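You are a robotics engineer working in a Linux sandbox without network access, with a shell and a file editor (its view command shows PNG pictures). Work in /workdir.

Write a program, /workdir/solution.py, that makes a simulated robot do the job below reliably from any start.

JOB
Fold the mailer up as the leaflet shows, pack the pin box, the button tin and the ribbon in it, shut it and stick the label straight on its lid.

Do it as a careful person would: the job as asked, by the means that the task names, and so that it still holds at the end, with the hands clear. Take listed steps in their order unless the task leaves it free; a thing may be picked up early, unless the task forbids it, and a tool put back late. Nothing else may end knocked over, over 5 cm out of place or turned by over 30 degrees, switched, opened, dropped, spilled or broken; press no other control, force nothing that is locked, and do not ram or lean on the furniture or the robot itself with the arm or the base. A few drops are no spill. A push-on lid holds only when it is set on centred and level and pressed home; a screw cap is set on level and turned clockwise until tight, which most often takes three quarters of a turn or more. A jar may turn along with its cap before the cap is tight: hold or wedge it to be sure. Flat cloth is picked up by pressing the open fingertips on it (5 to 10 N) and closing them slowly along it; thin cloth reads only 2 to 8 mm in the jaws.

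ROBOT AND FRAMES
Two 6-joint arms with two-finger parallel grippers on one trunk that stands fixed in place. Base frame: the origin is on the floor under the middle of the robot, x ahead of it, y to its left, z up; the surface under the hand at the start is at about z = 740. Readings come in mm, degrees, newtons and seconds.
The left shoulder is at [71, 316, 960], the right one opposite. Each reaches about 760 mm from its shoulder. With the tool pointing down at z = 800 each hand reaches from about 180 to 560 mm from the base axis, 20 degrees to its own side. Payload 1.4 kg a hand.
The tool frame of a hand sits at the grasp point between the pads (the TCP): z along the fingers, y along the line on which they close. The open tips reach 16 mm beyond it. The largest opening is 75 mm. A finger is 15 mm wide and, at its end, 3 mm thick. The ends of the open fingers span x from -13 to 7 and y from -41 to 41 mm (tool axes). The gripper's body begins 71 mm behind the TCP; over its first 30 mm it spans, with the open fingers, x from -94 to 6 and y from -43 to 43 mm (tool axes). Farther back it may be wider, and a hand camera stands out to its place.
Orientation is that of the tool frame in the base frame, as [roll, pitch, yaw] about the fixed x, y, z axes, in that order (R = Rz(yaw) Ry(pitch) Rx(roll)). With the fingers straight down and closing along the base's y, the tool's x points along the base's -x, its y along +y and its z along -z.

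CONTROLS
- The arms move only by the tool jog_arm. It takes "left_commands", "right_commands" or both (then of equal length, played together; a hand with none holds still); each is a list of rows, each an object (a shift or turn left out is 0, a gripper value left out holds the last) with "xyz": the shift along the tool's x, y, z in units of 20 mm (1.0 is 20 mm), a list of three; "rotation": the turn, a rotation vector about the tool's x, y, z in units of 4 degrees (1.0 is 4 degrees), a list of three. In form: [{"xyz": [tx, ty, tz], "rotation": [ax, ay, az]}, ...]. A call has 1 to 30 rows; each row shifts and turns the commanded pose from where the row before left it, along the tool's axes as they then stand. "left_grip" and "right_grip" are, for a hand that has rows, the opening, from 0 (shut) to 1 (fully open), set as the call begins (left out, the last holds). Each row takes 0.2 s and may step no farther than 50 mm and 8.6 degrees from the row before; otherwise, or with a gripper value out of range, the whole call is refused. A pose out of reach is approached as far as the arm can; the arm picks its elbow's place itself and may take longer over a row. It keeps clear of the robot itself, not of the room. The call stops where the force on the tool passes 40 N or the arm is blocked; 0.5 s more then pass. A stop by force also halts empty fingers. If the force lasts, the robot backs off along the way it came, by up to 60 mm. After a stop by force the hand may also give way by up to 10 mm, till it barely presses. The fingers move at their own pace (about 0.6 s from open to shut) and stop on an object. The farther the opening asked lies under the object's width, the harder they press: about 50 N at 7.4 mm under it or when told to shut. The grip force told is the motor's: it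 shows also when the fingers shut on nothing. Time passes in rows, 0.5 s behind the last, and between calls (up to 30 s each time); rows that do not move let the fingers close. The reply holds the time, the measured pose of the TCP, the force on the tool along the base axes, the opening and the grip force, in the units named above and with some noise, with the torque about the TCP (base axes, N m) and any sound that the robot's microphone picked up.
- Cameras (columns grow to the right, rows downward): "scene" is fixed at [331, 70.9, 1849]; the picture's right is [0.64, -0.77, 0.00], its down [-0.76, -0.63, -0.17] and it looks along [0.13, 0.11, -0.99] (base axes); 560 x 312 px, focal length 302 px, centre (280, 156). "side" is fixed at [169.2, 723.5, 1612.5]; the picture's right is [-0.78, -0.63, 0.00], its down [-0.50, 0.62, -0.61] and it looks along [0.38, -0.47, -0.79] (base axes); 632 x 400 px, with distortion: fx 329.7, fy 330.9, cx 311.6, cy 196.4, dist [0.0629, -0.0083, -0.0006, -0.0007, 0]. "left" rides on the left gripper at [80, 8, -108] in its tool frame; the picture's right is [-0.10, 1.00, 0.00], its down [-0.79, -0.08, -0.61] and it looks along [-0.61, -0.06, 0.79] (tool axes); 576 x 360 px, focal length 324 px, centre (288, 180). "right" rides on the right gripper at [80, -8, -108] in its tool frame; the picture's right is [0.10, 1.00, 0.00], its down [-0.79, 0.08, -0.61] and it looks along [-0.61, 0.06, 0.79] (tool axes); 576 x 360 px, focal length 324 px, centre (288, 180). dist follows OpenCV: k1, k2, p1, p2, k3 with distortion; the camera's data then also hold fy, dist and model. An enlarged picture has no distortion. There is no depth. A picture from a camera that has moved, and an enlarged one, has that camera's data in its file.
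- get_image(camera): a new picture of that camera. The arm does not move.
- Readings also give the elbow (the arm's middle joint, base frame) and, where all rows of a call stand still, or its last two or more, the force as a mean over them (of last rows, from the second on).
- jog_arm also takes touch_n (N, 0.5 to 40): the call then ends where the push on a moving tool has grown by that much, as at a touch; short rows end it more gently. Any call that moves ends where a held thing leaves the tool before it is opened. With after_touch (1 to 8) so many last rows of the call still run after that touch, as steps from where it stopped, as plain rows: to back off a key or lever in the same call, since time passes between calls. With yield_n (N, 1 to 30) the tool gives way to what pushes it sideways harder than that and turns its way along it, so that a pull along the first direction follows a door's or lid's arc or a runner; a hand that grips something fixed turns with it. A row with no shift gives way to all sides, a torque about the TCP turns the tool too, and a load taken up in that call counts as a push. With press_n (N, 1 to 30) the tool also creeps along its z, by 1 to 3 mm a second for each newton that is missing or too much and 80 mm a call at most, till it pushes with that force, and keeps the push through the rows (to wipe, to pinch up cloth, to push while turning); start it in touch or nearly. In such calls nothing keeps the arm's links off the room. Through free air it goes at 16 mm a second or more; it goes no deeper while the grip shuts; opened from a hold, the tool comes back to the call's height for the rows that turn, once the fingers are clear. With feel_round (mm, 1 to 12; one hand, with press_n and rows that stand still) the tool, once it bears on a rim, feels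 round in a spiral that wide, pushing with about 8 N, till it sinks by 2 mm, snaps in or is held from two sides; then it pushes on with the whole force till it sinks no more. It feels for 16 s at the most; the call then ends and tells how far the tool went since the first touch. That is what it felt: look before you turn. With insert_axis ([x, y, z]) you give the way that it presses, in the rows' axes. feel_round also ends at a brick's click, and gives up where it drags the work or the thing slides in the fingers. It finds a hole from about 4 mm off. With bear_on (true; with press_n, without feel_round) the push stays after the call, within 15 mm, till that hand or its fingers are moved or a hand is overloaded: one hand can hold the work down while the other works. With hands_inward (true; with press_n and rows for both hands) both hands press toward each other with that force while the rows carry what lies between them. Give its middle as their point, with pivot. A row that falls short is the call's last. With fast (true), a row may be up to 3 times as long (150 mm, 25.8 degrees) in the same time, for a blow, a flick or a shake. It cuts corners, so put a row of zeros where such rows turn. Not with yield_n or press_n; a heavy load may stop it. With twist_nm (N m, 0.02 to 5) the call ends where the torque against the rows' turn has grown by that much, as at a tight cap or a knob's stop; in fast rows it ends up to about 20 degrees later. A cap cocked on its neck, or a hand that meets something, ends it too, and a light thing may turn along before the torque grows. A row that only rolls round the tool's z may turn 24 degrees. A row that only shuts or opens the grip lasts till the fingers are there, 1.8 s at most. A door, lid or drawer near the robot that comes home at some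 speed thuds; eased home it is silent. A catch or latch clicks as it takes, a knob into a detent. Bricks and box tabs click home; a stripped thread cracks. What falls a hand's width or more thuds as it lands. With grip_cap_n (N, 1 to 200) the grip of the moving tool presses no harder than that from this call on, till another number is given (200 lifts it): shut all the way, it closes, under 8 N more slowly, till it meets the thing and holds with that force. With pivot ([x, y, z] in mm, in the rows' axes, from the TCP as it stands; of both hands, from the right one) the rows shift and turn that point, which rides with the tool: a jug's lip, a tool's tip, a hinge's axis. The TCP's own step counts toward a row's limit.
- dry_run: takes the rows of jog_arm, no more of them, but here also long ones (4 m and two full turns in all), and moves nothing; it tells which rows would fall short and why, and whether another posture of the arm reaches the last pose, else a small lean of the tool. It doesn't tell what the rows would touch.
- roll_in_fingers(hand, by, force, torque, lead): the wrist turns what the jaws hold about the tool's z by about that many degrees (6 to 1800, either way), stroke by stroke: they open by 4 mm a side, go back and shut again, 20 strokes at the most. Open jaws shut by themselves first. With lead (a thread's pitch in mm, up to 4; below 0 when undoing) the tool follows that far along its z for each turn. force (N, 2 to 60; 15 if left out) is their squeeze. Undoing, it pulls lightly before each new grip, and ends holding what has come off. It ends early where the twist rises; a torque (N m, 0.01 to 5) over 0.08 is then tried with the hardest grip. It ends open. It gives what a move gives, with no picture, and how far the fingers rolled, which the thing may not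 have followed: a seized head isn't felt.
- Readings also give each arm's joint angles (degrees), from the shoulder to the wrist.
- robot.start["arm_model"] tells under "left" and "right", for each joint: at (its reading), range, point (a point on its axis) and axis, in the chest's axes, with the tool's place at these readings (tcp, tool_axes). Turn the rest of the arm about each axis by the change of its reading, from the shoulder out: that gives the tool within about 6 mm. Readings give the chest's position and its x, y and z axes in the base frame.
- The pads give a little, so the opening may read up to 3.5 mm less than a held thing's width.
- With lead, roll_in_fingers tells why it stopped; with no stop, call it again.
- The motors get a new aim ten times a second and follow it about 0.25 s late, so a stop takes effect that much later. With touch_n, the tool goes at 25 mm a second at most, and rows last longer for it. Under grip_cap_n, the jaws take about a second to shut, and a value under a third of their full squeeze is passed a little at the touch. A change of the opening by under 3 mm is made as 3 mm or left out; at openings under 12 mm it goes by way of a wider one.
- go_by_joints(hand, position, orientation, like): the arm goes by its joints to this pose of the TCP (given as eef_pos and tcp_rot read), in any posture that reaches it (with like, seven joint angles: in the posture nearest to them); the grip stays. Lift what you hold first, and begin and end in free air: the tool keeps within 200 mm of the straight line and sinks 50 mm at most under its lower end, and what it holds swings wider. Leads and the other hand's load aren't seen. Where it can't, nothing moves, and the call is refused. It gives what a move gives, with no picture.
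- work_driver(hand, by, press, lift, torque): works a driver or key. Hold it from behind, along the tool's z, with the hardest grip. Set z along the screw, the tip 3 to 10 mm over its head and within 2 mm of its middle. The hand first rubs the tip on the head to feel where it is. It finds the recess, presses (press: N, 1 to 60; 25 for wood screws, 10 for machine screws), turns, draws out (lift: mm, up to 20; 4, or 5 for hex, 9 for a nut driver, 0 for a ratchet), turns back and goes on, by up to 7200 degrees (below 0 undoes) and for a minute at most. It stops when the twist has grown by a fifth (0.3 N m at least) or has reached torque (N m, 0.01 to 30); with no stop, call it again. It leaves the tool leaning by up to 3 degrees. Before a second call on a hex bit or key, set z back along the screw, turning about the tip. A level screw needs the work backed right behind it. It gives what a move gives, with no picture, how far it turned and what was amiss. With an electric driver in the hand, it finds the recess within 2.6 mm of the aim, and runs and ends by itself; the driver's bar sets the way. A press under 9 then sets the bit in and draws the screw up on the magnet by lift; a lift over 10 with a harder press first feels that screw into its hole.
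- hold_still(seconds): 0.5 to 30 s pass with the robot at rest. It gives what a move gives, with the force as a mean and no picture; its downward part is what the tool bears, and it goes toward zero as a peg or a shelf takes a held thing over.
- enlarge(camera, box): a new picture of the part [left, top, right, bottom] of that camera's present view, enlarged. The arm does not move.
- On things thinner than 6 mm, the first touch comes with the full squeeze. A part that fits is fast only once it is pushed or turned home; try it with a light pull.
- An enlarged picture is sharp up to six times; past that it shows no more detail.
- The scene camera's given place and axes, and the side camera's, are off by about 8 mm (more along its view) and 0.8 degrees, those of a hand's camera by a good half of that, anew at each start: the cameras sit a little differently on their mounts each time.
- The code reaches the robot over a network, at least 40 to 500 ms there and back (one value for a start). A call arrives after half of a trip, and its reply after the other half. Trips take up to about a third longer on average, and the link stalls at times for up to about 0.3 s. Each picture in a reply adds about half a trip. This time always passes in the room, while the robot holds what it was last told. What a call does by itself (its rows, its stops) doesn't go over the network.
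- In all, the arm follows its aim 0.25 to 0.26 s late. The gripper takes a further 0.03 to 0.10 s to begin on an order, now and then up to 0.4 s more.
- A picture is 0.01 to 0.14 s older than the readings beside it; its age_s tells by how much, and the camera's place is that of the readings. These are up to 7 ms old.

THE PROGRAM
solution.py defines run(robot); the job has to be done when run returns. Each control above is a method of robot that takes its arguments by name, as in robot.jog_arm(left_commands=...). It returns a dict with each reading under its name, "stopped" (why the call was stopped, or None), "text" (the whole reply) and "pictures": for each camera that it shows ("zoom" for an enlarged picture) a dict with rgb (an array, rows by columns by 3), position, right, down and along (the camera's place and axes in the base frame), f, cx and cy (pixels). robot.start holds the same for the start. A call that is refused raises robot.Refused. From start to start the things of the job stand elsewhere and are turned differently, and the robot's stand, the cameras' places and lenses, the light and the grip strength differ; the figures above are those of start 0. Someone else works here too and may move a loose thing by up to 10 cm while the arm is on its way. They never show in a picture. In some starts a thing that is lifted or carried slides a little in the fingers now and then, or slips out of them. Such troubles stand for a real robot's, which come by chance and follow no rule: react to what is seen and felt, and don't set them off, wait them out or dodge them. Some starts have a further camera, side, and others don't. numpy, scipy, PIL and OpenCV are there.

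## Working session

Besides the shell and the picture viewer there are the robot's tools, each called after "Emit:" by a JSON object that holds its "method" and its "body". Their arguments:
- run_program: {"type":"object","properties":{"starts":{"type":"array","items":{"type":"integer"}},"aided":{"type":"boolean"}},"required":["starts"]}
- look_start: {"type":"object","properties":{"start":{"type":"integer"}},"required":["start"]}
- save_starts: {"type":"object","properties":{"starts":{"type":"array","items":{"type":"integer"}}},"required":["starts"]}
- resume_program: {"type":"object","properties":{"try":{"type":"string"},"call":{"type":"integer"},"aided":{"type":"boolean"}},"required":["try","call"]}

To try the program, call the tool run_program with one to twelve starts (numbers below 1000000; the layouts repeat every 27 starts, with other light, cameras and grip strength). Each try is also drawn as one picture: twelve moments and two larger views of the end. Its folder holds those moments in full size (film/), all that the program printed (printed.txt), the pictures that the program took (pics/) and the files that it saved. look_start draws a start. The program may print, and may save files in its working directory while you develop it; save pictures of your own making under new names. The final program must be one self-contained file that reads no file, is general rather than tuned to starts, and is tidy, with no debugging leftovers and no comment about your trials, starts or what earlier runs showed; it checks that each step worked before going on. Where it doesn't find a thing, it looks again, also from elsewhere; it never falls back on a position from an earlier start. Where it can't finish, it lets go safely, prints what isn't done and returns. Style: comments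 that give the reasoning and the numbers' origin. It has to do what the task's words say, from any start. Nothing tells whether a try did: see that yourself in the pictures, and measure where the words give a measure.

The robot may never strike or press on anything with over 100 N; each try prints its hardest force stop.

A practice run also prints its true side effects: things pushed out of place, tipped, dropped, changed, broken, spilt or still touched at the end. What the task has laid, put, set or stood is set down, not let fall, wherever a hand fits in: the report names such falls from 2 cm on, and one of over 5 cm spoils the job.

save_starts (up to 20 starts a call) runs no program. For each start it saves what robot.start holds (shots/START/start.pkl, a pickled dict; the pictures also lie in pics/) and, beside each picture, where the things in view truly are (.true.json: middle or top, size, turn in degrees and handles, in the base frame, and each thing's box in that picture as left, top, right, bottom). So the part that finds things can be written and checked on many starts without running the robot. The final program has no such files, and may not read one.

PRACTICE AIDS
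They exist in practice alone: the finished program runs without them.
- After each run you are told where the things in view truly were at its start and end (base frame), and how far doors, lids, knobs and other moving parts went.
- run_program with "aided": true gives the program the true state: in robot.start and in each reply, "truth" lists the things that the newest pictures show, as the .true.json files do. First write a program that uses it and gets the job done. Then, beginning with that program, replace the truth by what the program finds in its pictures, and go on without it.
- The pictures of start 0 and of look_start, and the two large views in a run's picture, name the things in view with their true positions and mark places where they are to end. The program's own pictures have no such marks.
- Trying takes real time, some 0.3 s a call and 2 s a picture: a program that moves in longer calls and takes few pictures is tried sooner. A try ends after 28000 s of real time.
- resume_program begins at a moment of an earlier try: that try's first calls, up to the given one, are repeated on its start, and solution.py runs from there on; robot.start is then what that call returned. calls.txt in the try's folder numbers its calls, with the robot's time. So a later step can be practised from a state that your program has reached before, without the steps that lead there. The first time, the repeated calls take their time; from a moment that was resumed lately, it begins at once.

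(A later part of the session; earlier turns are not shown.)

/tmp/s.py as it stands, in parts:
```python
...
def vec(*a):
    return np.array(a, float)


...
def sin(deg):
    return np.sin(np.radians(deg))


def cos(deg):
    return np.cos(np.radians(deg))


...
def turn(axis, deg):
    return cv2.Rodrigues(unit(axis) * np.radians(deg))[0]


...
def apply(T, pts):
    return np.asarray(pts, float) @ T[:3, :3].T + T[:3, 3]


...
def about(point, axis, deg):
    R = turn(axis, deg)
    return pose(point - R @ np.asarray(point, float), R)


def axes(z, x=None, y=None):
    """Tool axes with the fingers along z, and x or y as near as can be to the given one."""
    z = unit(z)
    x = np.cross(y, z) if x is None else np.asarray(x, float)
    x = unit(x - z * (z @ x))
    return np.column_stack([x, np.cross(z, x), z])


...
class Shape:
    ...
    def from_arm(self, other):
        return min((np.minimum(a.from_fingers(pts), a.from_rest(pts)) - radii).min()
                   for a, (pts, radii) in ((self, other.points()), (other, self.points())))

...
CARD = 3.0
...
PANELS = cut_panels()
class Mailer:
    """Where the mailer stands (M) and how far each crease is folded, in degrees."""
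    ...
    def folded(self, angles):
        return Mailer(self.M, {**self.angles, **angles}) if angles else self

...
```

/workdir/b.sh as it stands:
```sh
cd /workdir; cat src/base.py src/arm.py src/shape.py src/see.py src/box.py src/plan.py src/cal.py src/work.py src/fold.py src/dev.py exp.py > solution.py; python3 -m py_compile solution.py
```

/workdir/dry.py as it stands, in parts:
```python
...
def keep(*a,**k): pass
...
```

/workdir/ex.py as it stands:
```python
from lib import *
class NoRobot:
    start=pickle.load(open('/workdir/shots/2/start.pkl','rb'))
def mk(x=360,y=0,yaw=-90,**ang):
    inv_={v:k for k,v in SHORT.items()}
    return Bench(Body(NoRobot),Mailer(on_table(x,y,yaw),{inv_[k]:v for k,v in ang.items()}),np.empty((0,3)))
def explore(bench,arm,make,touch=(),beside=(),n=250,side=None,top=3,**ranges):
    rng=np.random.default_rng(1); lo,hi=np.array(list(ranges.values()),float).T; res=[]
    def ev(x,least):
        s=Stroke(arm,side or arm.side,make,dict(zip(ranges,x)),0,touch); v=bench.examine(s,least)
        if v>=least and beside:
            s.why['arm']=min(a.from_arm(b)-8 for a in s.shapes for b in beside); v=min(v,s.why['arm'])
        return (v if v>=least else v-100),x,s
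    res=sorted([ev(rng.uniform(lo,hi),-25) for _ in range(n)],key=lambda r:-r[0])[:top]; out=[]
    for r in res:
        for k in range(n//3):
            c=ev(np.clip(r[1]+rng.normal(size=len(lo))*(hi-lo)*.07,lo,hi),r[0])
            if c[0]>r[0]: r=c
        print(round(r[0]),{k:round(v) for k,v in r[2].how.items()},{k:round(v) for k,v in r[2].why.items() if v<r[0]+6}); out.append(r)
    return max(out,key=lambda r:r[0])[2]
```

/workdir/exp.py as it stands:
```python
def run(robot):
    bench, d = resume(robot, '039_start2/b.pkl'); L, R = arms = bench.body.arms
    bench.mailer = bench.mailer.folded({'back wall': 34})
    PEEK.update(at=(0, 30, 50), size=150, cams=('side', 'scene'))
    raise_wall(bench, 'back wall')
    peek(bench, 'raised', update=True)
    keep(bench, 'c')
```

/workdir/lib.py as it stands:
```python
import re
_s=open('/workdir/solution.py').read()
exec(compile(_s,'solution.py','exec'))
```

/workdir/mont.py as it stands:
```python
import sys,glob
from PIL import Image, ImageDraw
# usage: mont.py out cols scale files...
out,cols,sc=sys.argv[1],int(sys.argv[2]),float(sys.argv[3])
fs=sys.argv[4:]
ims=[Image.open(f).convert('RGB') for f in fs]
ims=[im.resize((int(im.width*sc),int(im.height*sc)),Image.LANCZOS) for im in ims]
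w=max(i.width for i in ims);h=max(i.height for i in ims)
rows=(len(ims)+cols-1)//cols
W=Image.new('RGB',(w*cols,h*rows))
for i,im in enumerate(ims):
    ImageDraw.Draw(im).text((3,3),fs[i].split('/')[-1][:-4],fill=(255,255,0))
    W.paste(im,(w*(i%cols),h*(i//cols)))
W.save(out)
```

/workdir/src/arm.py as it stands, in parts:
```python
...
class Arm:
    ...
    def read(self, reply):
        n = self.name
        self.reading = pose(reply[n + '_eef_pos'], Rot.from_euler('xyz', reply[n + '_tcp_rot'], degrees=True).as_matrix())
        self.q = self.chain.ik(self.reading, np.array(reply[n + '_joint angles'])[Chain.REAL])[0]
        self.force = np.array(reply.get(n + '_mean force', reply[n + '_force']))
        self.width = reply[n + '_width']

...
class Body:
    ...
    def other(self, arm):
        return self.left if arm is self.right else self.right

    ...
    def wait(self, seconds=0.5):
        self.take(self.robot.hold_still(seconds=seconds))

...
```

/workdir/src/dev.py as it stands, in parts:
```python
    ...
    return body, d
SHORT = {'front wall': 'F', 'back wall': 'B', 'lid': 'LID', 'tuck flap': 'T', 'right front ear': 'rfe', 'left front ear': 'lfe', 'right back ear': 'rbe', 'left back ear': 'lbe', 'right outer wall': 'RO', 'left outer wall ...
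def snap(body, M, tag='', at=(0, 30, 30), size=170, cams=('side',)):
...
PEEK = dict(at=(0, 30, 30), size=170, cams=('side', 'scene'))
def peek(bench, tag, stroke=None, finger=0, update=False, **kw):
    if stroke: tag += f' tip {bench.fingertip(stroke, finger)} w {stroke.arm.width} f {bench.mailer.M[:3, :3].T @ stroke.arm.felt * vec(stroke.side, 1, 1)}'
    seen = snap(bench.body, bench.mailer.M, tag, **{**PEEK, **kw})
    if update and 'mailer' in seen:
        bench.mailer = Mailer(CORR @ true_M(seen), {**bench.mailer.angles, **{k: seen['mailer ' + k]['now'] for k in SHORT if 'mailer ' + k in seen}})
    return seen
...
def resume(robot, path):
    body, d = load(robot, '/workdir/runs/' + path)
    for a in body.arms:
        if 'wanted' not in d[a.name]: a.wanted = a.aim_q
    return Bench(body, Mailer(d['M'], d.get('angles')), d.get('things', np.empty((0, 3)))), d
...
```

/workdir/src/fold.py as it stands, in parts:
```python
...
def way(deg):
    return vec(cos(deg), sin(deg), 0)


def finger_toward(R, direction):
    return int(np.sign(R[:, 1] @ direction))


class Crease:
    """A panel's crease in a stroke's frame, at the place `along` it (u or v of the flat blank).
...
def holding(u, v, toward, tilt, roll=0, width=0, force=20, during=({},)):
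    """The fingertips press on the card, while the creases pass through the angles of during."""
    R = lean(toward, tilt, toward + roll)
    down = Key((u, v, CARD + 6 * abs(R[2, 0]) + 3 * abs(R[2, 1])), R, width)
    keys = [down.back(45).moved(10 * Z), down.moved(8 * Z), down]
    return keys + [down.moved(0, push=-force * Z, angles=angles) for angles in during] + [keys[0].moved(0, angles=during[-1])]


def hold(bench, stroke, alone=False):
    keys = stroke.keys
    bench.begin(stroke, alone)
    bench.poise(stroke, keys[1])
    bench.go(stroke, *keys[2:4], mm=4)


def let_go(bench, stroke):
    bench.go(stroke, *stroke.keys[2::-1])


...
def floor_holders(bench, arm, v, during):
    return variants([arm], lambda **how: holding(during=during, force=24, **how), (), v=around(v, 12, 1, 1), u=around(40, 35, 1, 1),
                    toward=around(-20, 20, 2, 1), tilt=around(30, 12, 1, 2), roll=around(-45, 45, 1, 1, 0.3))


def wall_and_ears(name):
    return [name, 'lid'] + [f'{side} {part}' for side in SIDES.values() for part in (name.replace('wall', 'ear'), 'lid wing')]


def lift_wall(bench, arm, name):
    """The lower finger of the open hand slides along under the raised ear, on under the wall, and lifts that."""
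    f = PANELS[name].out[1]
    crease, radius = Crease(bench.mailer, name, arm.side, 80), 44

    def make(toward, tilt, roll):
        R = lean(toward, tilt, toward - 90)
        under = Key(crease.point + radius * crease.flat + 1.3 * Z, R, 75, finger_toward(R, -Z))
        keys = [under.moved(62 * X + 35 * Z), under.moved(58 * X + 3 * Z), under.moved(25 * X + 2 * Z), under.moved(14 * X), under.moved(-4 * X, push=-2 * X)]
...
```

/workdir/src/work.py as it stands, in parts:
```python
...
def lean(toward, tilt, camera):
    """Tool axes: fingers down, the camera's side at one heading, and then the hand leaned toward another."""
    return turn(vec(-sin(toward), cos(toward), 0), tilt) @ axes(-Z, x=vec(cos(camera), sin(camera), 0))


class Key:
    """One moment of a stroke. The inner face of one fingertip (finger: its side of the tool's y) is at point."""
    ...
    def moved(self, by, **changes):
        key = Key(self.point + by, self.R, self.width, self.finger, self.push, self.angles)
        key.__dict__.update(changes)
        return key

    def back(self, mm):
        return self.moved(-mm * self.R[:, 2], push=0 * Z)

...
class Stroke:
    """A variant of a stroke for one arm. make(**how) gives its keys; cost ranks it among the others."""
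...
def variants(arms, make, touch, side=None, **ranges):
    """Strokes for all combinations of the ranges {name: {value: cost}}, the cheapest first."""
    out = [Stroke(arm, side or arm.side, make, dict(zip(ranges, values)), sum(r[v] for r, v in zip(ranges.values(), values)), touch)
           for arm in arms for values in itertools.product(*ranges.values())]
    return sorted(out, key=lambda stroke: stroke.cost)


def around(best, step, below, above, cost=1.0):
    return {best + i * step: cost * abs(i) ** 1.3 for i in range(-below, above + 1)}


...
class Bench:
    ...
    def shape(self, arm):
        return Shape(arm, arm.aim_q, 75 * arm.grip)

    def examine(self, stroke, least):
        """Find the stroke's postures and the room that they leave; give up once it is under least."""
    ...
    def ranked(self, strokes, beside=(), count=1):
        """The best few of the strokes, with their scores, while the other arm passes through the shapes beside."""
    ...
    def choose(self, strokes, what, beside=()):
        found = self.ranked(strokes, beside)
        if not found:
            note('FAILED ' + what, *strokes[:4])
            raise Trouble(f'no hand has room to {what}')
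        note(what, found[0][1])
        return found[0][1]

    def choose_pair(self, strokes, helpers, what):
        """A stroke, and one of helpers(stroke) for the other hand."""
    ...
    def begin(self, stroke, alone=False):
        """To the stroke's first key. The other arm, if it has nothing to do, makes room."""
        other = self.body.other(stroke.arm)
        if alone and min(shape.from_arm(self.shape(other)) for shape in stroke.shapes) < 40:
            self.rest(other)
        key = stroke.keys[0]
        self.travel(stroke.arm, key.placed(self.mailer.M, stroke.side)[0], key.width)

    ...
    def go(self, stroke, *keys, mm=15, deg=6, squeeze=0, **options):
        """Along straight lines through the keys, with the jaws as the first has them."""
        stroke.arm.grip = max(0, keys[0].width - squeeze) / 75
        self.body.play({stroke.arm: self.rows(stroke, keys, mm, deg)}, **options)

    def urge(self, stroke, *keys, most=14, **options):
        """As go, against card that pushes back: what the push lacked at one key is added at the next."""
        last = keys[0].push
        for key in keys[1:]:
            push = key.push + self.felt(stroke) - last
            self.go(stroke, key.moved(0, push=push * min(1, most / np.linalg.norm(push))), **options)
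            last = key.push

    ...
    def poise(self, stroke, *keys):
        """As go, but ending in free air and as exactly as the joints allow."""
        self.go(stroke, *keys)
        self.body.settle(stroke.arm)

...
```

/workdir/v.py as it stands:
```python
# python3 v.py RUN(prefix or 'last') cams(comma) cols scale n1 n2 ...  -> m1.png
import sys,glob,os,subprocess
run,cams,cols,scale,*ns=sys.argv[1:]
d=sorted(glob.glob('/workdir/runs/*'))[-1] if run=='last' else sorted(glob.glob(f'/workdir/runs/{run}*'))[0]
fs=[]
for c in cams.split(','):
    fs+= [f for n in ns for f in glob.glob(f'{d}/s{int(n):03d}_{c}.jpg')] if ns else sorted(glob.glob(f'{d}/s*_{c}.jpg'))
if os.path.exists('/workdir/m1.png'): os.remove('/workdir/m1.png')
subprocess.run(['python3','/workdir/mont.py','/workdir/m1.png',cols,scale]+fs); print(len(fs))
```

```bash
cd /workdir && python3 v.py last side,scene 4 0.75 164 169 174 179
```

```text
8
```

View /workdir/m1.png

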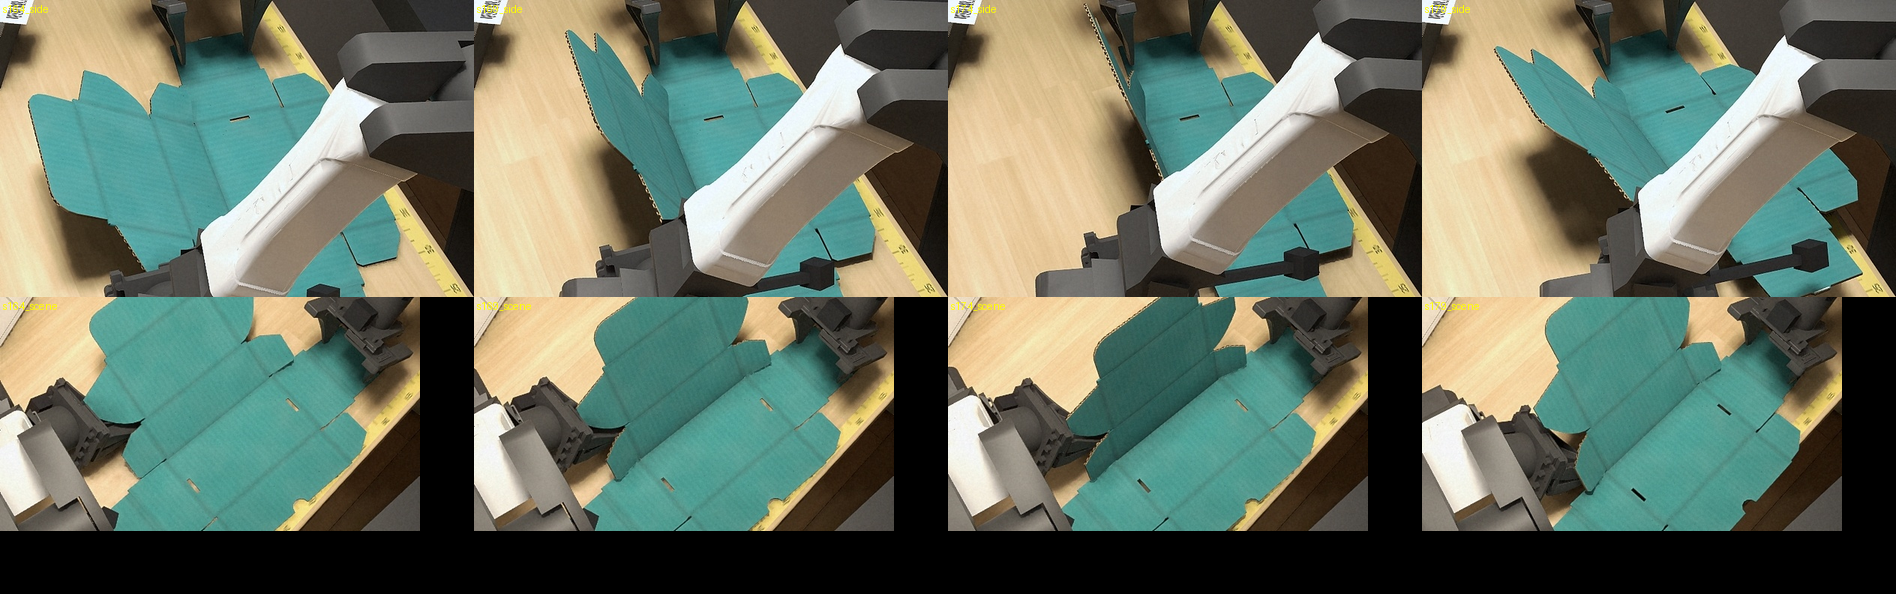

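```bash
cd /workdir && cat > t.py <<'E'
from ex import *
b=mk(); L,R=b.body.arms
print(R.chain.lo,R.chain.hi)
def pinch(name,deg,u,r,psi,cam,e=0):
    f=PANELS[name].out[1]
    ear='right '+name.replace('wall','ear')
    m=Mailer(np.eye(4),{name:deg,ear:e}); F=m.frames[ear]
    z=-vec(cos(psi),f*sin(psi),0); x=cam*vec(sin(psi),-f*cos(psi),0)
    return Key(apply(F,(u,f*(49+r),1.5)),F[:3,:3]@axes(z,x),3,angles={name:deg,ear:e})
for x in (330,360,400):
  b=mk(x=x); L,R=b.body.arms
  for name in ('back wall','front wall'):
    for cam in (1,-1):
      for psi in (0,20,35,50,70,90):
        row=[]
        for deg in (30,45,60,75,90,105,120,135,145,153):
            s=Stroke(R,1,lambda:[pinch(name,deg,95,38,psi,cam)],{},0,wall_and_ears(name)+['tuck flap']); v=b.examine(s,-50)
            k=min(s.why,key=s.why.get); row.append(f'{max(v,-99):4.0f}{k[:2]}')
        if any(int(r[:4])>0 for r in row): print(x,name[:5],cam,f'{psi:2d}',' '.join(row))
E
python3 t.py
```

```text
[-148.  -88.    2.  -88.    2. -118.] [173. 118. 175.  88. 178. 118.]
330 back  1 35  -75re    2to    2to    2to    1to    1to    0to   -4re  -80re  -99re
330 back  -1 35  -28ta  -20ta  -10ta   -4ta    1ta   -5ta  -11ta  -21ta  -31re  -76re
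330 back  -1 50  -85re    4ta   10to   10to   10to   10to   10to    2ta  -52re  -99re
330 front 1 35  -99re  -99re  -26re   15re   28ta   24ta   18ta   10ta    4ta   -1ta
330 front 1 50  -99re  -56re   -2tr   27re   50tr   48ta   44ta   38ta   10re  -37re
330 front 1 70  -69tr  -36tr   -4tr   32tr   50tr   49ta   45ta   14re  -46re  -99re
330 front 1 90  -72tr  -37tr    1tr   31tr   50tr   50tr   30re  -37re  -99re  -99re
330 front -1 50  -99re  -88re    1re   14re   17re   22re   15ta    2ta   -8ta  -16ta
330 front -1 70  -99re  -79re  -40re  -20re    1re   10re   18re   27re    1re  -59re
330 front -1 90  -99re  -99re  -99re  -99re  -66re  -17re    7re    1re  -77re  -99re
360 back  1 35  -99re  -20re    3to    2to    2to    1to    0to    0to  -50re  -99re
360 back  -1 35  -58re  -20ta  -10ta   -4ta    2ta   -4ta  -11ta  -21ta  -27ta  -47re
360 back  -1 50  -99re  -21re   10to   10to   10to   10to   10to    3ta  -19re  -80re
360 front 1 35  -99re  -77re    6re   29ta   28ta   24ta   18ta   11ta    4ta  -22re
360 front 1 50  -99re  -21re   12re   39re   50tr   48ta   44ta   27re  -17re  -74re
360 front 1 70  -57tr  -19tr   19tr   50ta   50tr   50ta   46ta   -4re  -89re  -99re
360 front 1 90  -60tr  -19tr   27tr   50tr   50tr   50tr   18re  -78re  -99re  -99re
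360 front -1 50  -99re  -53re   14re   19re   22re   24ta   15ta    3ta   -7ta  -21re
360 front -1 70  -99re  -20tr  -11re    0re    6re   14re   21re   15re  -38re  -99re
360 front -1 90  -99re  -99re  -99re  -82re  -43re   -1re   11re  -36re  -99re  -99re
400 back  1 35  -99re  -69re    3to    3to    2to    1to    1to    0to   -9re  -66re
400 back  -1 35  -99re  -23re   -9ta   -3ta    2ta   -4ta  -10ta  -20ta  -26ta  -30ta
400 back  -1 50  -99re  -74re   10to   10to   10to   10to   10to    3ta   -7ta  -37re
400 front 1 35  -99re  -36re   23re   29ta   28ta   25ta   19ta   11ta  -17re  -62re
400 front 1 50  -99re    7tr   28re   49ta   50tr   49ta   45ta    5re  -68re  -99re
400 front 1 70  -46tr    8tr   46ta   50tr   50tr   50tr   30re  -61re  -99re  -99re
400 front 1 90  -45tr    7tr   47ta   50tr   50tr   47re   -4re  -99re  -99re  -99re
400 front -1 35  -86re  -21ta  -11ta   -5ta    1ta   -5ta  -11ta  -21ta  -26ta  -33ta
400 front -1 50  -99re  -13tr   15ta   24ta   26re   24ta   16ta    3ta  -16re  -70re
400 front -1 70  -94re    7re    5re    8re   12re   18re   25re  -12re  -94re  -99re
400 front -1 90  -64re  -82re  -73re  -49re  -15re    5re   14re  -91re  -99re  -99re
```

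```bash
cd /workdir && python3 - <<'E'
s=open('src/work.py').read()
s=s.replace("push * min(1, most / np.linalg.norm(push))","push * most / max(most, np.linalg.norm(push))")
open('src/work.py','w').write(s)
s=open('src/fold.py').read()
i=s.index('def lift_wall')
s=s[:i]+'''def lift_wall(bench, arm, name, most=108):
    """The lower finger of the open hand slides along under the raised ear, on under the wall, and lifts that."""
    f = PANELS[name].out[1]
    crease, radius = Crease(bench.mailer, name, arm.side, 80), 42

    def lifting(deg, toward, tilt, roll):
        R = lean(toward, tilt, toward - 90)
        return crease.key(deg, radius, turn(f * X, roll * min(1, deg / 90)) @ R).moved(0, width=75, finger=finger_toward(R, -Z))

    def make(**how):
        under = lifting(0, **how)
        under.point[2] = 2.8
        keys = [under.moved(62 * X + 35 * Z), under.moved(58 * X + 3 * Z), under.moved(25 * X + 2 * Z), under.moved(14 * X), under.moved(0, push=-6 * X)]
        keys += [lifting(deg, **how) for deg in np.linspace(0, most, 4)[1:]]
        return keys + [lifting(42, **how).moved(by * vec(60, 15, 10), push=0 * Z, angles={name: 58}) for by in (0, 1)]

    strokes = variants([arm], make, wall_and_ears(name), toward=around(-20, 10, 1, 3), tilt=around(66, 4, 2, 0, 2), roll=around(30, 10, 0 if f > 0 else 3, 1, 0.5))
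    stroke, holder = bench.choose_pair(strokes, lambda _: floor_holders(bench, bench.body.other(arm), -f * 12, [{name: 0}, {name: most}]), 'lift the ' + name)
    keys = stroke.keys
    bench.begin(stroke, alone=True)
    hold(bench, holder)
    bench.poise(stroke, keys[1])
    bench.go(stroke, *keys[2:5], mm=8); peek(bench, f'in', stroke, keys[0].finger)
    bench.urge(stroke, keys[4], keys[4], keys[4]); peek(bench, f'in', stroke, keys[0].finger)
    path = [keys[4]] + [lifting(deg, **stroke.how) for deg in np.linspace(20, most, 9)]
    for i in (0, 3, 6):
        bench.urge(stroke, *path[i:i + 4]); peek(bench, f'{path[i + 3].angles} {path[i + 3].point}', stroke, keys[0].finger)
    bench.urge(stroke, *path[-1:] * 4); peek(bench, f'held', stroke, keys[0].finger)
    bench.go(stroke, *keys[-2:])
    let_go(bench, holder)
    bench.mailer = bench.mailer.folded({name: 58})


def overfold_wall(bench, name, most=153):
    """The jaws take the wall by a corner and turn it about its crease, which needs no second hand."""
    f, panel, rest = PANELS[name].out[1], PANELS[name], bench.mailer.angles[name]

    def turning(deg, slant, camera, until):
        R = turn(f * X, min(deg, until)) @ axes(-way(f * slant), camera * f * way(f * slant - 90))
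        key = Key(apply(about(panel.hinge, panel.axis, deg), (84, f * 89, 0)), R, CARD + 1.3 * max(0, deg - until), push=-6 * Z, angles={name: deg})
        return key.moved(0, finger=finger_toward(R, turn(f * X, deg) @ -Z))

    def make(**how):
        first, last = (turning(deg, **how).moved(0, width=44, finger=0, push=0 * Z) for deg in (rest, 90))
        return [first.back(90), first] + [turning(deg, **how) for deg in (rest, 100, how['until'], most)] + [last, last.back(90)]

    stroke = bench.choose(variants(bench.body.arms, make, wall_and_ears(name), slant=around(50, 6, 2, 2), camera={1: 0, -1: 0}, until=around(135, 5, 3, 0)), 'fold the ' + name)
    keys, until = stroke.keys, stroke.how['until']
    bench.begin(stroke, alone=True)
    bench.poise(stroke, keys[1]); peek(bench, 'open', stroke)
    bench.go(stroke, *[keys[2].moved(0, push=-1 * Z)] * 4, squeeze=CARD); peek(bench, 'shut', stroke)
    for a, b in ((rest, 100), (100, until)):
        bench.go(stroke, *[turning(deg, **stroke.how) for deg in np.linspace(a, b, 5)], squeeze=CARD); peek(bench, f'{b}', stroke)
    for deg in np.linspace(until, most, 3)[1:]:
        bench.go(stroke, turning(deg, **stroke.how).moved(0, push=-10 * Z)); peek(bench, f'{deg}', stroke)
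    bench.body.wait(6); peek(bench, 'held', stroke)
    bench.go(stroke, *[turning(deg, **stroke.how).moved(0, width=30, push=-force * Z) for deg, force in ((until, 5), (110, 1))], *keys[-2:])
    bench.mailer = bench.mailer.folded({name: 90})
'''
open('src/fold.py','w').write(s)
E
cat > exp.py <<'E'
def run(robot):
    bench, d = resume(robot, '038_start2/a.pkl'); L, R = arms = bench.body.arms
    PEEK.update(at=(30, 40, 40), size=130, cams=('side', 'scene'))
    lift_wall(bench, R, 'back wall')
    peek(bench, 'lifted', update=True)
    keep(bench, 'b')
    overfold_wall(bench, 'back wall')
    peek(bench, 'raised', update=True)
    keep(bench, 'c')
E
sh b.sh && python3 dry.py
```

```text
  * FAILED lift the back wall right {'toward': -20, 'tilt': 66, 'roll': 30} {'touched': 6, 'table': 12, 'reach': 2}
  * FAILED lift the back wall right {'toward': -20, 'tilt': 66, 'roll': 40} {'aim': 12, 'table': 12, 'reach': -49}
  * FAILED lift the back wall right {'toward': -30, 'tilt': 66, 'roll': 30} {'aim': 2, 'table': 12, 'reach': -63}
  * FAILED lift the back wall right {'toward': -10, 'tilt': 66, 'roll': 30} {'touched': 2, 'things': 13, 'table': 12}Traceback (most recent call last):
  File "/workdir/dry.py", line 34, in <module>
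    if 1: run(f)
          ~~~^^^
  File "solution.py", line 1278, in run
  File "solution.py", line 1154, in lift_wall
  File "solution.py", line 940, in choose_pair
Trouble: the hands have no room to lift the back wall
```

```bash
cd /workdir && cat > t.py <<'E'
from ex import *
b=mk(y=-10); L,R=b.body.arms
class Stop(Exception): pass
def cp(strokes,helpers,what):
    for sc,s in b.ranked(strokes,count=2):
        print(round(sc,1),s.how,{k:round(v) for k,v in s.why.items()})
        explore(b,L,lambda **h:holding(during=[{'back wall':a} for a in (0,108)],force=24,**h),beside=s.shapes,top=2,n=100,u=(-20,85),v=(-42,0),toward=(-80,30),tilt=(0,50),roll=(-120,30))
    raise Stop
b.choose_pair=cp
try: lift_wall(b,R,'back wall')
except Stop: pass
E
python3 t.py
```

```text
3.1 {'toward': -10, 'tilt': 66, 'roll': 40} {'reach': 18, 'touched': 6, 'table': 12, 'aim': 33, 'card': 15, 'trunk': 50}
18 {'u': 68, 'v': -42, 'toward': -5, 'tilt': 46, 'roll': 18} {'table': 18, 'aim': 18, 'card': 18}
5 {'u': 14, 'v': -24, 'toward': -38, 'tilt': 37, 'roll': 30} {'aim': 7, 'card': 5}
3.3 {'toward': -20, 'tilt': 66, 'roll': 30} {'reach': 2, 'touched': 6, 'table': 12, 'aim': 17, 'card': 17, 'trunk': 50}
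18 {'u': 68, 'v': -42, 'toward': -5, 'tilt': 46, 'roll': 18} {'table': 18, 'aim': 18, 'card': 18}
5 {'u': 14, 'v': -24, 'toward': -38, 'tilt': 37, 'roll': 30} {'aim': 7, 'card': 5}
```

```bash
cd /workdir && python3 - <<'E'
s=open('src/fold.py').read()
s=s.replace("most=108","most=92").replace("{name: 58}","{name: 50}").replace("lifting(42,","lifting(36,")
s=s.replace("def turning(deg, slant, camera, until):","def turning(deg, slant, camera, since, until):").replace("turn(f * X, min(deg, until))","turn(f * X, np.clip(deg, since, until))")
s=s.replace("for deg in (rest, 100, how['until'], most)]","for deg in (how['since'], 100, how['until'], most)]").replace("((rest, 100), (100, until))","((stroke.how['since'], 100), (100, until))")
s=s.replace("until=around(135, 5, 3, 0))","since=around(rest, 6, 0, 3), until=around(135, 5, 3, 0))")
open('src/fold.py','w').write(s)
E
sh b.sh && python3 dry.py
```

```text
  * lift the back wall right {'toward': -20, 'tilt': 66, 'roll': 30} {'table': 12, 'reach': 8}
  * lift the back wall left {'v': np.float64(-12.0), 'u': 40, 'toward': -20, 'tilt': 42, 'roll': 0} {'card': 6}
  * FAILED fold the back wall left {'slant': 50, 'camera': 1, 'since': 50, 'until': 135} {'reach': -113}
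  * FAILED fold the back wall left {'slant': 50, 'camera': -1, 'since': 50, 'until': 135} {'reach': -66}
  * FAILED fold the back wall right {'slant': 50, 'camera': 1, 'since': 50, 'until': 135} {'reach': -136}
  * FAILED fold the back wall right {'slant': 50, 'camera': -1, 'since': 50, 'until': 135} {'reach': -91}Traceback (most recent call last):
  File "/workdir/dry.py", line 34, in <module>
    if 1: run(f)
          ~~~^^^
  File "solution.py", line 1281, in run
  File "solution.py", line 1183, in overfold_wall
  File "solution.py", line 925, in choose
Trouble: no hand has room to fold the back wall
```

```bash
cd /workdir && sed -i 's/first.back(90)/first.moved(78 * X)/; s/last.back(90)/last.moved(78 * X)/' src/fold.py && sh b.sh && cat > t.py <<'E'
from ex import *
for x,yaw in ((330,-90),(360,-90),(390,-90),(360,-80),(400,-80),(360,-70)):
    b=mk(x=x,y=-10,yaw=yaw,B=50); L,R=b.body.arms
    class Stop(Exception): pass
    def cp(strokes,what):
        for sc,s in b.ranked(strokes,count=2):
            print(x,yaw,round(sc,1),s.arm.name,s.how,{k:round(v) for k,v in s.why.items()})
        raise Stop
    b.choose=cp
    try: overfold_wall(b,'back wall')
    except Stop: pass
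E
python3 t.py
```

```text
(no output)
```

```bash
cd /workdir && cat >> ex.py <<'E'
class Stop(Exception): pass
def perkey(b,s):
    row=[]
    for k in s.keys:
        t=Stroke(s.arm,s.side,lambda:[k],{},0,s.touch); v=b.examine(t,-200); w=min(t.why,key=t.why.get); row.append(f'{v:4.0f}{w[:3]}')
    print(s.arm.name,{k:round(float(v)) for k,v in s.how.items()},' '.join(row))
def spy(b,fn,*a,want={},count=2):
    def cp(strokes,*r,**k):
        for s in strokes:
            if want and all(s.how[k]==v for k,v in want.items()): perkey(b,s)
        for sc,s in b.ranked(strokes,count=count): print(round(sc,1),end=' '); perkey(b,s)
        raise Stop
    b.choose=b.choose_pair=cp
    try: fn(b,*a)
    except Stop: pass
E
cat > t.py <<'E'
from ex import *
b=mk(y=-10,B=50); spy(b,overfold_wall,'back wall',want=dict(slant=50,since=62,until=130))
E
python3 t.py
```

```text
left {'slant': 50, 'camera': 1, 'since': 62, 'until': 130}   22rea  -10tou  -10car  -10car  -11car  -10tou  -10tou   36tou
left {'slant': 50, 'camera': -1, 'since': 62, 'until': 130}    5tab   -1tou    0tou   -1tou   -1tou  -20tab   -0tou   33tab
right {'slant': 50, 'camera': 1, 'since': 62, 'until': 130}   18rea  -10tou  -10car  -10car  -11car  -10tou  -10tou   36tou
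right {'slant': 50, 'camera': -1, 'since': 62, 'until': 130}    5tab   -1tou    0tou   -1tou   -1tou  -20tab   -0tou   33tab
```

```bash
cd /workdir && sed -i 's/(84, f \* 89, 0)/(88, f * 99, 0)/; s/name, most=153/name, most=145/' src/fold.py && sh b.sh && python3 t.py && python3 dry.py
```

```text
left {'slant': 50, 'camera': 1, 'since': 62, 'until': 130}   15rea   -7car   -8car   -7car   -8car  -12car   -7car   46tou
left {'slant': 50, 'camera': -1, 'since': 62, 'until': 130}   13tab    3tou    3tou    3tou    3tou   -3tab    3tou   43tab
right {'slant': 50, 'camera': 1, 'since': 62, 'until': 130}   11rea   -7car   -8car   -7car   -8car  -12car   -7car   46tou
right {'slant': 50, 'camera': -1, 'since': 62, 'until': 130}   13tab    3tou    3tou    3tou    3tou   -3tab    4tou   43tab
5.9 left {'slant': 50, 'camera': -1, 'since': 56, 'until': 135}    9rea    3tou    3tou    3tou    3tou   -0tab    3tou   43tab
6.3 right {'slant': 50, 'camera': -1, 'since': 56, 'until': 135}    4rea    3tou    3tou    3tou    3tou   -1tab    4tou   43tab
  * lift the back wall right {'toward': -20, 'tilt': 66, 'roll': 30} {'reach': 8, 'table': 12}
  * lift the back wall left {'v': np.float64(-12.0), 'u': 40, 'toward': -20, 'tilt': 42, 'roll': 0} {'card': 6}
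  * fold the back wall right {'slant': 50, 'camera': -1, 'since': 68, 'until': 135} {'aim': 4, 'touched': 3, 'card': 14, 'table': -1, 'things': 1}
dry ok 7.4 sTIGHT before 145.0 tip [88.   3.2 25.7] w 16.0 f [0. 0. 0.] {'table': 2}
TIGHT before raised {'table': -2}
```

Emit:
{"method": "resume_program", "body": {"try": "038_start2", "call": 91, "aided": true}}

```text
start 2: the program ran to its end; ended at 281 s after 78 calls; force stops 0; side effects: none; picture: runs/041_start2/film.png
truly, at the start (base frame, mm): mailer middle [342.0, -5.0, 741.0], turned -86.0 degrees; pin box middle [394.0, 351.0, 756.0], turned 142.0 degrees; mailer inside top [346.0, -5.0, 743.0], turned -86.0 degrees; button tin middle [448.0, 407.0, 756.0], turned 124.0 degrees; ribbon middle [339.0, 294.0, 756.0], turned 156.0 degrees; label middle [576.0, -270.0, 815.0], turned -113.0 degrees; mailer front wall middle [263.0, -11.0, 741.0], turned to 0.0 degrees (shut 90.0, open 0.0); mailer right front ear middle [273.0, -122.0, 741.0], turned to -0.0 degrees (shut 90.0, open 0.0); mailer right outer wall middle [351.0, -129.0, 741.0], turned to -0.0 degrees (shut 90.0, open 0.0); mailer left front ear middle [256.0, 100.0, 741.0], turned to -0.0 degrees (shut 90.0, open 0.0); mailer back wall middle [422.0, 1.0, 741.0], turned to -0.0 degrees (shut 90.0, open 0.0); mailer right wall top middle [354.0, -162.0, 741.0], turned to -0.0 degrees (shut 90.0, open 0.0); mailer left outer wall middle [333.0, 119.0, 741.0], turned to -0.0 degrees (shut 90.0, open 0.0); mailer right back ear middle [428.0, -110.0, 741.0], turned to 0.0 degrees (shut 90.0, open 0.0); mailer right inner wall middle [356.0, -195.0, 741.0], turned to -0.0 degrees (shut 90.0, open 0.0); mailer left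 wall top middle [330.0, 153.0, 741.0], turned to -0.0 degrees (shut 90.0, open 0.0)
truly, at the end (base frame, mm): mailer middle [372.0, 29.0, 742.0], turned -106.0 degrees; pin box middle [394.0, 351.0, 756.0], turned 142.0 degrees; mailer inside top [376.0, 28.0, 743.0], turned -106.0 degrees; button tin middle [448.0, 407.0, 756.0], turned 124.0 degrees; ribbon middle [339.0, 294.0, 756.0], turned 156.0 degrees; label middle [576.0, -270.0, 815.0], turned -113.0 degrees; mailer front wall middle [296.0, 51.0, 742.0], turned to 0.2 degrees (shut 90.0, open 0.0); mailer right back ear middle [401.0, -95.0, 768.0], turned to -2.1 degrees (shut 90.0, open 0.0); mailer right lid wing middle [435.0, -97.0, 839.0], turned to 1.5 degrees (shut 90.0, open 0.0); mailer left front ear middle [328.0, 157.0, 742.0], turned to 1.2 degrees (shut 90.0, open 0.0); mailer right inner wall middle [320.0, -155.0, 742.0], turned to -0.0 degrees (shut 90.0, open 0.0); mailer right wall top middle [329.0, -123.0, 742.0], turned to 0.1 degrees (shut 90.0, open 0.0); mailer right outer wall middle [338.0, -90.0, 742.0], turned to -0.1 degrees (shut 90.0, open 0.0); mailer left outer wall middle [406.0, 148.0, 742.0], turned to 0.7 degrees (shut 90.0, open 0.0); mailer back wall middle [432.0, 12.0, 770.0], turned to 65.8 degrees (shut 90.0, open 0.0); mailer right front ear middle [267.0, -57.0, 742.0], turned to 1.1 degrees (shut 90.0, open 0.0)
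truly, parts that move: mailer front wall turns from 90 (shut) to 0 (open) degrees: 0 at the start, 0 to 0.2 on the way, 0.2 at the end; mailer right front ear turns from 90 (shut) to 0 (open) degrees: -0 at the start, -0 to 9.2 on the way, 1.1 at the end; mailer right outer wall turns from 90 (shut) to 0 (open) degrees: -0 at the start, -0.1 to 10 on the way, -0.1 at the end; mailer left front ear turns from 90 (shut) to 0 (open) degrees: -0 at the start, -0 to 1.6 on the way, 1.2 at the end; mailer back wall turns from 90 (shut) to 0 (open) degrees: -0 at the start, -0 to 131.6 on the way, 65.8 at the end; mailer right wall top turns from 90 (shut) to 0 (open) degrees: -0 at the start, -0 to 0.1 on the way, 0.1 at the end; mailer left outer wall turns from 90 (shut) to 0 (open) degrees: -0 at the start, -0 to 2.2 on the way, 0.7 at the end; mailer right back ear turns from 90 (shut) to 0 (open) degrees: 0 at the start, -16.6 to 34.1 on the way, -2.1 at the end
  * lift the back wall right {'toward': -20, 'tilt': 66, 'roll': 30} {'table': 12, 'reach': 8}
  * lift the back wall left {'v': np.float64(-12.0), 'u': 40, 'toward': -20, 'tilt': 42, 'roll': 0} {'card': 6}
[107] in tip [87.5 92.1  1.3] w 74.6 f [-9.4  0.4 -1.5]: B=7 rbe=28 | M -0.5 1.1 1.0 
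[111] in tip [84.6 93.7  1.3] w 74.6 f [-12.1  -0.8  -2.6]: B=8 rbe=29 | M -1.0 2.0 1.6 
[116] {'back wall': np.float64(38.0)} [80.  85.9 22.5] tip [88.  82.7  4.6] w 74.9 f [-6.6 -4.7  6.3]: B=15 rbe=30 | M 0.2 -1.2 -0.6 
[121] {'back wall': np.float64(65.0)} [80.  73.2 36.6] tip [82.2 72.9 30.9] w 74.9 f [-10.1  -5.8   8.9]: B=84 LID=-4 lfe=1 rbe=27 LO=1 rw=-2 | M -2.3 1.1 1.1 
[126] {'back wall': np.float64(92.0)} [80.  54.9 43.7] tip [68.4 52.2 61.1] w 74.6 f [ 0.5 -5.5 -4. ]: B=99 LID=-10 lfe=1 rbe=16 LO=1 rw=-2 | M -1.8 -1.9 -0.7 
[131] held tip [91.4 52.7 25.4] w 74.6 f [-0.4 -7.  -1.6]: B=90 LID=-4 lfe=1 rbe=32 LO=1 rw=-4 | M -1.7 -2.0 -0.7 
[135] lifted: B=50 lfe=1 rbe=16 LO=1 rw=-1 | M -0.9 -1.0 -0.8 
SAVED b call 137
  * fold the back wall right {'slant': 50, 'camera': -1, 'since': 67.5, 'until': 135} {'table': -1, 'trunk': 11, 'aim': 0, 'touched': 3, 'things': 1, 'card': 14}
[146] open tip [88.  83.2 37.3] w 44.6 f [-0.1  0.1 -0.1]: B=50 LID=-1 lfe=1 rbe=16 LO=1 rw=-1 | M 0.0 -0.0 0.0 
[149] shut tip [85.1 65.5 48.3] w 2.3 f [ 0.9  0.2 -1.4]: B=65 lfe=1 rbe=-1 RO=1 rw=1 | M -5.8 -2.9 -1.4 tilt 1 
[152] 100 tip [85.6 38.2 53.5] w 2.3 f [ 0.3  0.5 -6.4]: B=97 lfe=1 rbe=-1 RO=1 rw=1 | M -5.7 -3.0 -1.2 tilt 1 
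[155] 135 tip [88.8 20.  39.7] w 3.3 f [ 0.4 -1.3 -6.2]: B=132 rfe=9 lfe=1 rbe=-17 RO=10 rw=2 | M -8.5 30.8 -14.3 tilt 10 
[158] 140.0 tip [95.4 15.8 23.8] w 9.9 f [ 1.  -2.8 -6.4]: B=124 LID=-8 lfe=1 rbe=-9 RO=4 rw=1 | M -6.2 24.0 -22.6 tilt 4 
[161] 145.0 tip [95.3 13.5 22. ] w 15.8 f [ 1.7 -4.  -6.3]: B=117 LID=-4 lfe=1 rbe=-5 RO=1 rw=1 | M -7.6 14.6 -21.5 tilt 1 
[164] held tip [95.3 13.3 21.9] w 15.8 f [ 1.7 -4.1 -6.4]: B=117 LID=-4 lfe=1 rbe=-5 RO=1 rw=1 | M -7.6 14.6 -21.5 tilt 1 
[167] raised: B=66 rfe=1 lfe=1 rbe=-2 LO=1 rw=2 | M -30.7 21.3 -15.9 
SAVED c call 169
```

```bash
cd /workdir && python3 v.py last side,scene 4 0.75 149 152 155 161
```

```text
8
```

View /workdir/m1.png

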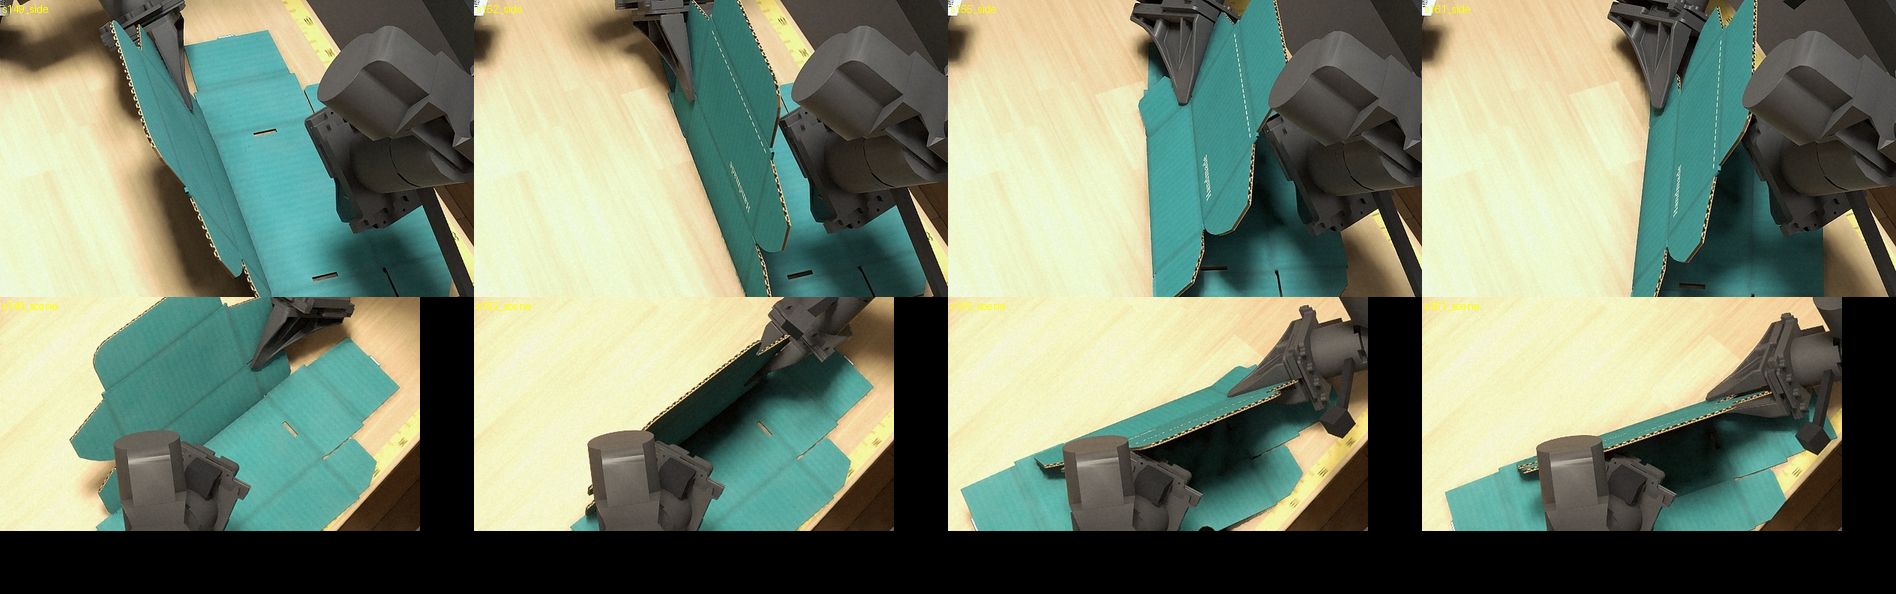

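```bash
cd /workdir && python3 - <<'E'
s=open('src/work.py').read()
s=s.replace('''        other = self.body.other(stroke.arm)
        if alone and min(shape.from_arm(self.shape(other)) for shape in stroke.shapes) < 40:
            self.rest(other)
''','''        if alone:
            self.rest(self.body.other(stroke.arm))
''')
open('src/work.py','w').write(s)
E
cat > exp.py <<'E'
def run(robot):
    bench, d = resume(robot, '041_start2/b.pkl'); L, R = arms = bench.body.arms
    PEEK.update(at=(30, 20, 40), size=130, cams=('side', 'scene'))
    overfold_wall(bench, 'back wall')
    peek(bench, 'raised', update=True)
    keep(bench, 'c')
E
sh b.sh && python3 dry.py
```

```text
  * fold the back wall right {'slant': 50, 'camera': -1, 'since': 67.5, 'until': 135} {'table': -1, 'trunk': 11, 'card': 14, 'aim': 0, 'things': 1, 'touched': 3}
dry ok 2.8 sTIGHT before 145.0 tip [88.   3.2 25.7] w 16.0 f [0. 0. 0.] {'table': 2}
TIGHT before raised {'table': -2}
```

Emit:
{"method": "resume_program", "body": {"try": "041_start2", "call": 137, "aided": true}}

```text
start 2: the program ran to its end; ended at 287 s after 33 calls; force stops 0; side effects: none; picture: runs/042_start2/film.png
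truly, at the start (base frame, mm): mailer middle [342.0, -5.0, 741.0], turned -86.0 degrees; pin box middle [394.0, 351.0, 756.0], turned 142.0 degrees; mailer inside top [346.0, -5.0, 743.0], turned -86.0 degrees; button tin middle [448.0, 407.0, 756.0], turned 124.0 degrees; ribbon middle [339.0, 294.0, 756.0], turned 156.0 degrees; label middle [576.0, -270.0, 815.0], turned -113.0 degrees; mailer front wall middle [263.0, -11.0, 741.0], turned to 0.0 degrees (shut 90.0, open 0.0); mailer right front ear middle [273.0, -122.0, 741.0], turned to -0.0 degrees (shut 90.0, open 0.0); mailer right outer wall middle [351.0, -129.0, 741.0], turned to -0.0 degrees (shut 90.0, open 0.0); mailer left front ear middle [256.0, 100.0, 741.0], turned to -0.0 degrees (shut 90.0, open 0.0); mailer back wall middle [422.0, 1.0, 741.0], turned to -0.0 degrees (shut 90.0, open 0.0); mailer right wall top middle [354.0, -162.0, 741.0], turned to -0.0 degrees (shut 90.0, open 0.0); mailer left outer wall middle [333.0, 119.0, 741.0], turned to -0.0 degrees (shut 90.0, open 0.0); mailer right back ear middle [428.0, -110.0, 741.0], turned to 0.0 degrees (shut 90.0, open 0.0); mailer right inner wall middle [356.0, -195.0, 741.0], turned to -0.0 degrees (shut 90.0, open 0.0); mailer left wall top middle [330.0, 153.0, 741.0], turned to -0.0 degrees (shut 90.0, open 0.0)
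truly, at the end (base frame, mm): mailer middle [323.0, 3.0, 742.0], turned -83.0 degrees; pin box middle [394.0, 351.0, 756.0], turned 142.0 degrees; mailer inside top [327.0, 4.0, 743.0], turned -83.0 degrees; button tin middle [448.0, 407.0, 756.0], turned 124.0 degrees; ribbon middle [339.0, 294.0, 756.0], turned 156.0 degrees; label middle [576.0, -270.0, 815.0], turned -113.0 degrees; mailer right back ear middle [394.0, -100.0, 769.0], turned to 11.6 degrees (shut 90.0, open 0.0); mailer right inner wall middle [346.0, -186.0, 742.0], turned to 0.0 degrees (shut 90.0, open 0.0); mailer right wall top middle [342.0, -154.0, 741.0], turned to -0.0 degrees (shut 90.0, open 0.0); mailer right lid wing middle [432.0, -89.0, 838.0], turned to 3.7 degrees (shut 90.0, open 0.0); mailer right outer wall middle [338.0, -120.0, 742.0], turned to -0.0 degrees (shut 90.0, open 0.0); mailer right front ear middle [259.0, -117.0, 742.0], turned to 0.2 degrees (shut 90.0, open 0.0); mailer back wall middle [386.0, 10.0, 769.0], turned to 62.8 degrees (shut 90.0, open 0.0); mailer lid middle [421.0, 15.0, 838.0], turned to -0.0 degrees (shut 90.0, open 0.0); mailer tuck flap middle [455.0, 19.0, 904.0], turned to -0.0 degrees (shut 90.0, open 0.0); mailer front wall middle [245.0, -6.0, 742.0], turned to 0.7 degrees (shut 90.0, open 0.0)
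truly, parts that move: mailer front wall turns from 90 (shut) to 0 (open) degrees: 0 at the start, 0 to 0.7 on the way, 0.7 at the end; mailer right front ear turns from 90 (shut) to 0 (open) degrees: -0 at the start, -0 to 0.2 on the way, 0.2 at the end; mailer right outer wall turns from 90 (shut) to 0 (open) degrees: -0 at the start, -2.1 to 0.5 on the way, -0 at the end; mailer left front ear turns from 90 (shut) to 0 (open) degrees: -0 at the start, -0 to 1.6 on the way, 1.4 at the end; mailer back wall turns from 90 (shut) to 0 (open) degrees: -0 at the start, -0 to 130.7 on the way, 62.8 at the end; mailer right wall top turns from 90 (shut) to 0 (open) degrees: -0 at the start, -0 to 0.9 on the way, -0 at the end; mailer left outer wall turns from 90 (shut) to 0 (open) degrees: -0 at the start, -0 to 2.2 on the way, 0.6 at the end; mailer right back ear turns from 90 (shut) to 0 (open) degrees: 0 at the start, 0 to 34.1 on the way, 11.6 at the end
  * fold the back wall right {'slant': 50, 'camera': -1, 'since': 67.5, 'until': 135} {'aim': 0, 'table': -1, 'touched': 3, 'things': 1, 'card': 14, 'trunk': 11}
[147] open tip [88.3 82.4 37.6] w 44.6 f [ 0.1 -0.2  0.2]: B=50 LID=-1 rbe=16 rw=-1 | M -0.1 -0.1 0.0 
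[150] shut tip [90.1 67.  39.7] w 31.4 f [ 0.2 -0.5  0. ]: B=48 LID=-1 rbe=11 rw=-5 | M 7.8 -26.3 2.5 tilt 2 
[153] 100 tip [95.4 47.6 48.1] w 31.4 f [-3.  -0.1 -6.5]: B=70 LID=9 rbe=11 RO=0 rw=2 | M 18.0 -40.6 7.2 
[156] 135 tip [93.1  3.  21.1] w 2.6 f [-0.5 -0.1 -4.5]: F=1 B=131 LID=1 rbe=1 RO=-2 RT=1 RI=1 rw=2 | M -1.2 -32.1 1.4 tilt 1 
[159] 140.0 tip [94.1  5.4 22.2] w 9.2 f [ 0.6 -2.6 -8. ]: F=1 B=124 rbe=5 RO=-2 RT=1 RI=0 rw=2 | M -0.9 -32.9 1.4 
[162] 145.0 tip [93.7  7.8 24.8] w 15.2 f [ 0.8 -3.6 -8.4]: F=1 B=118 rbe=6 RO=-2 RT=1 rw=2 | M -0.9 -33.0 1.5 
[165] held tip [93.7  7.7 24.9] w 15.2 f [ 0.7 -3.5 -8.7]: F=1 B=118 rbe=6 RO=-2 RT=1 rw=2 | M -0.9 -33.0 1.5 
[168] raised: F=1 B=63 rbe=12 rw=4 | M -5.0 -27.8 6.7 
SAVED c call 170
```

```bash
cd /workdir && python3 v.py last side,scene 4 0.75 147 150 153 162
```

```text
8
```

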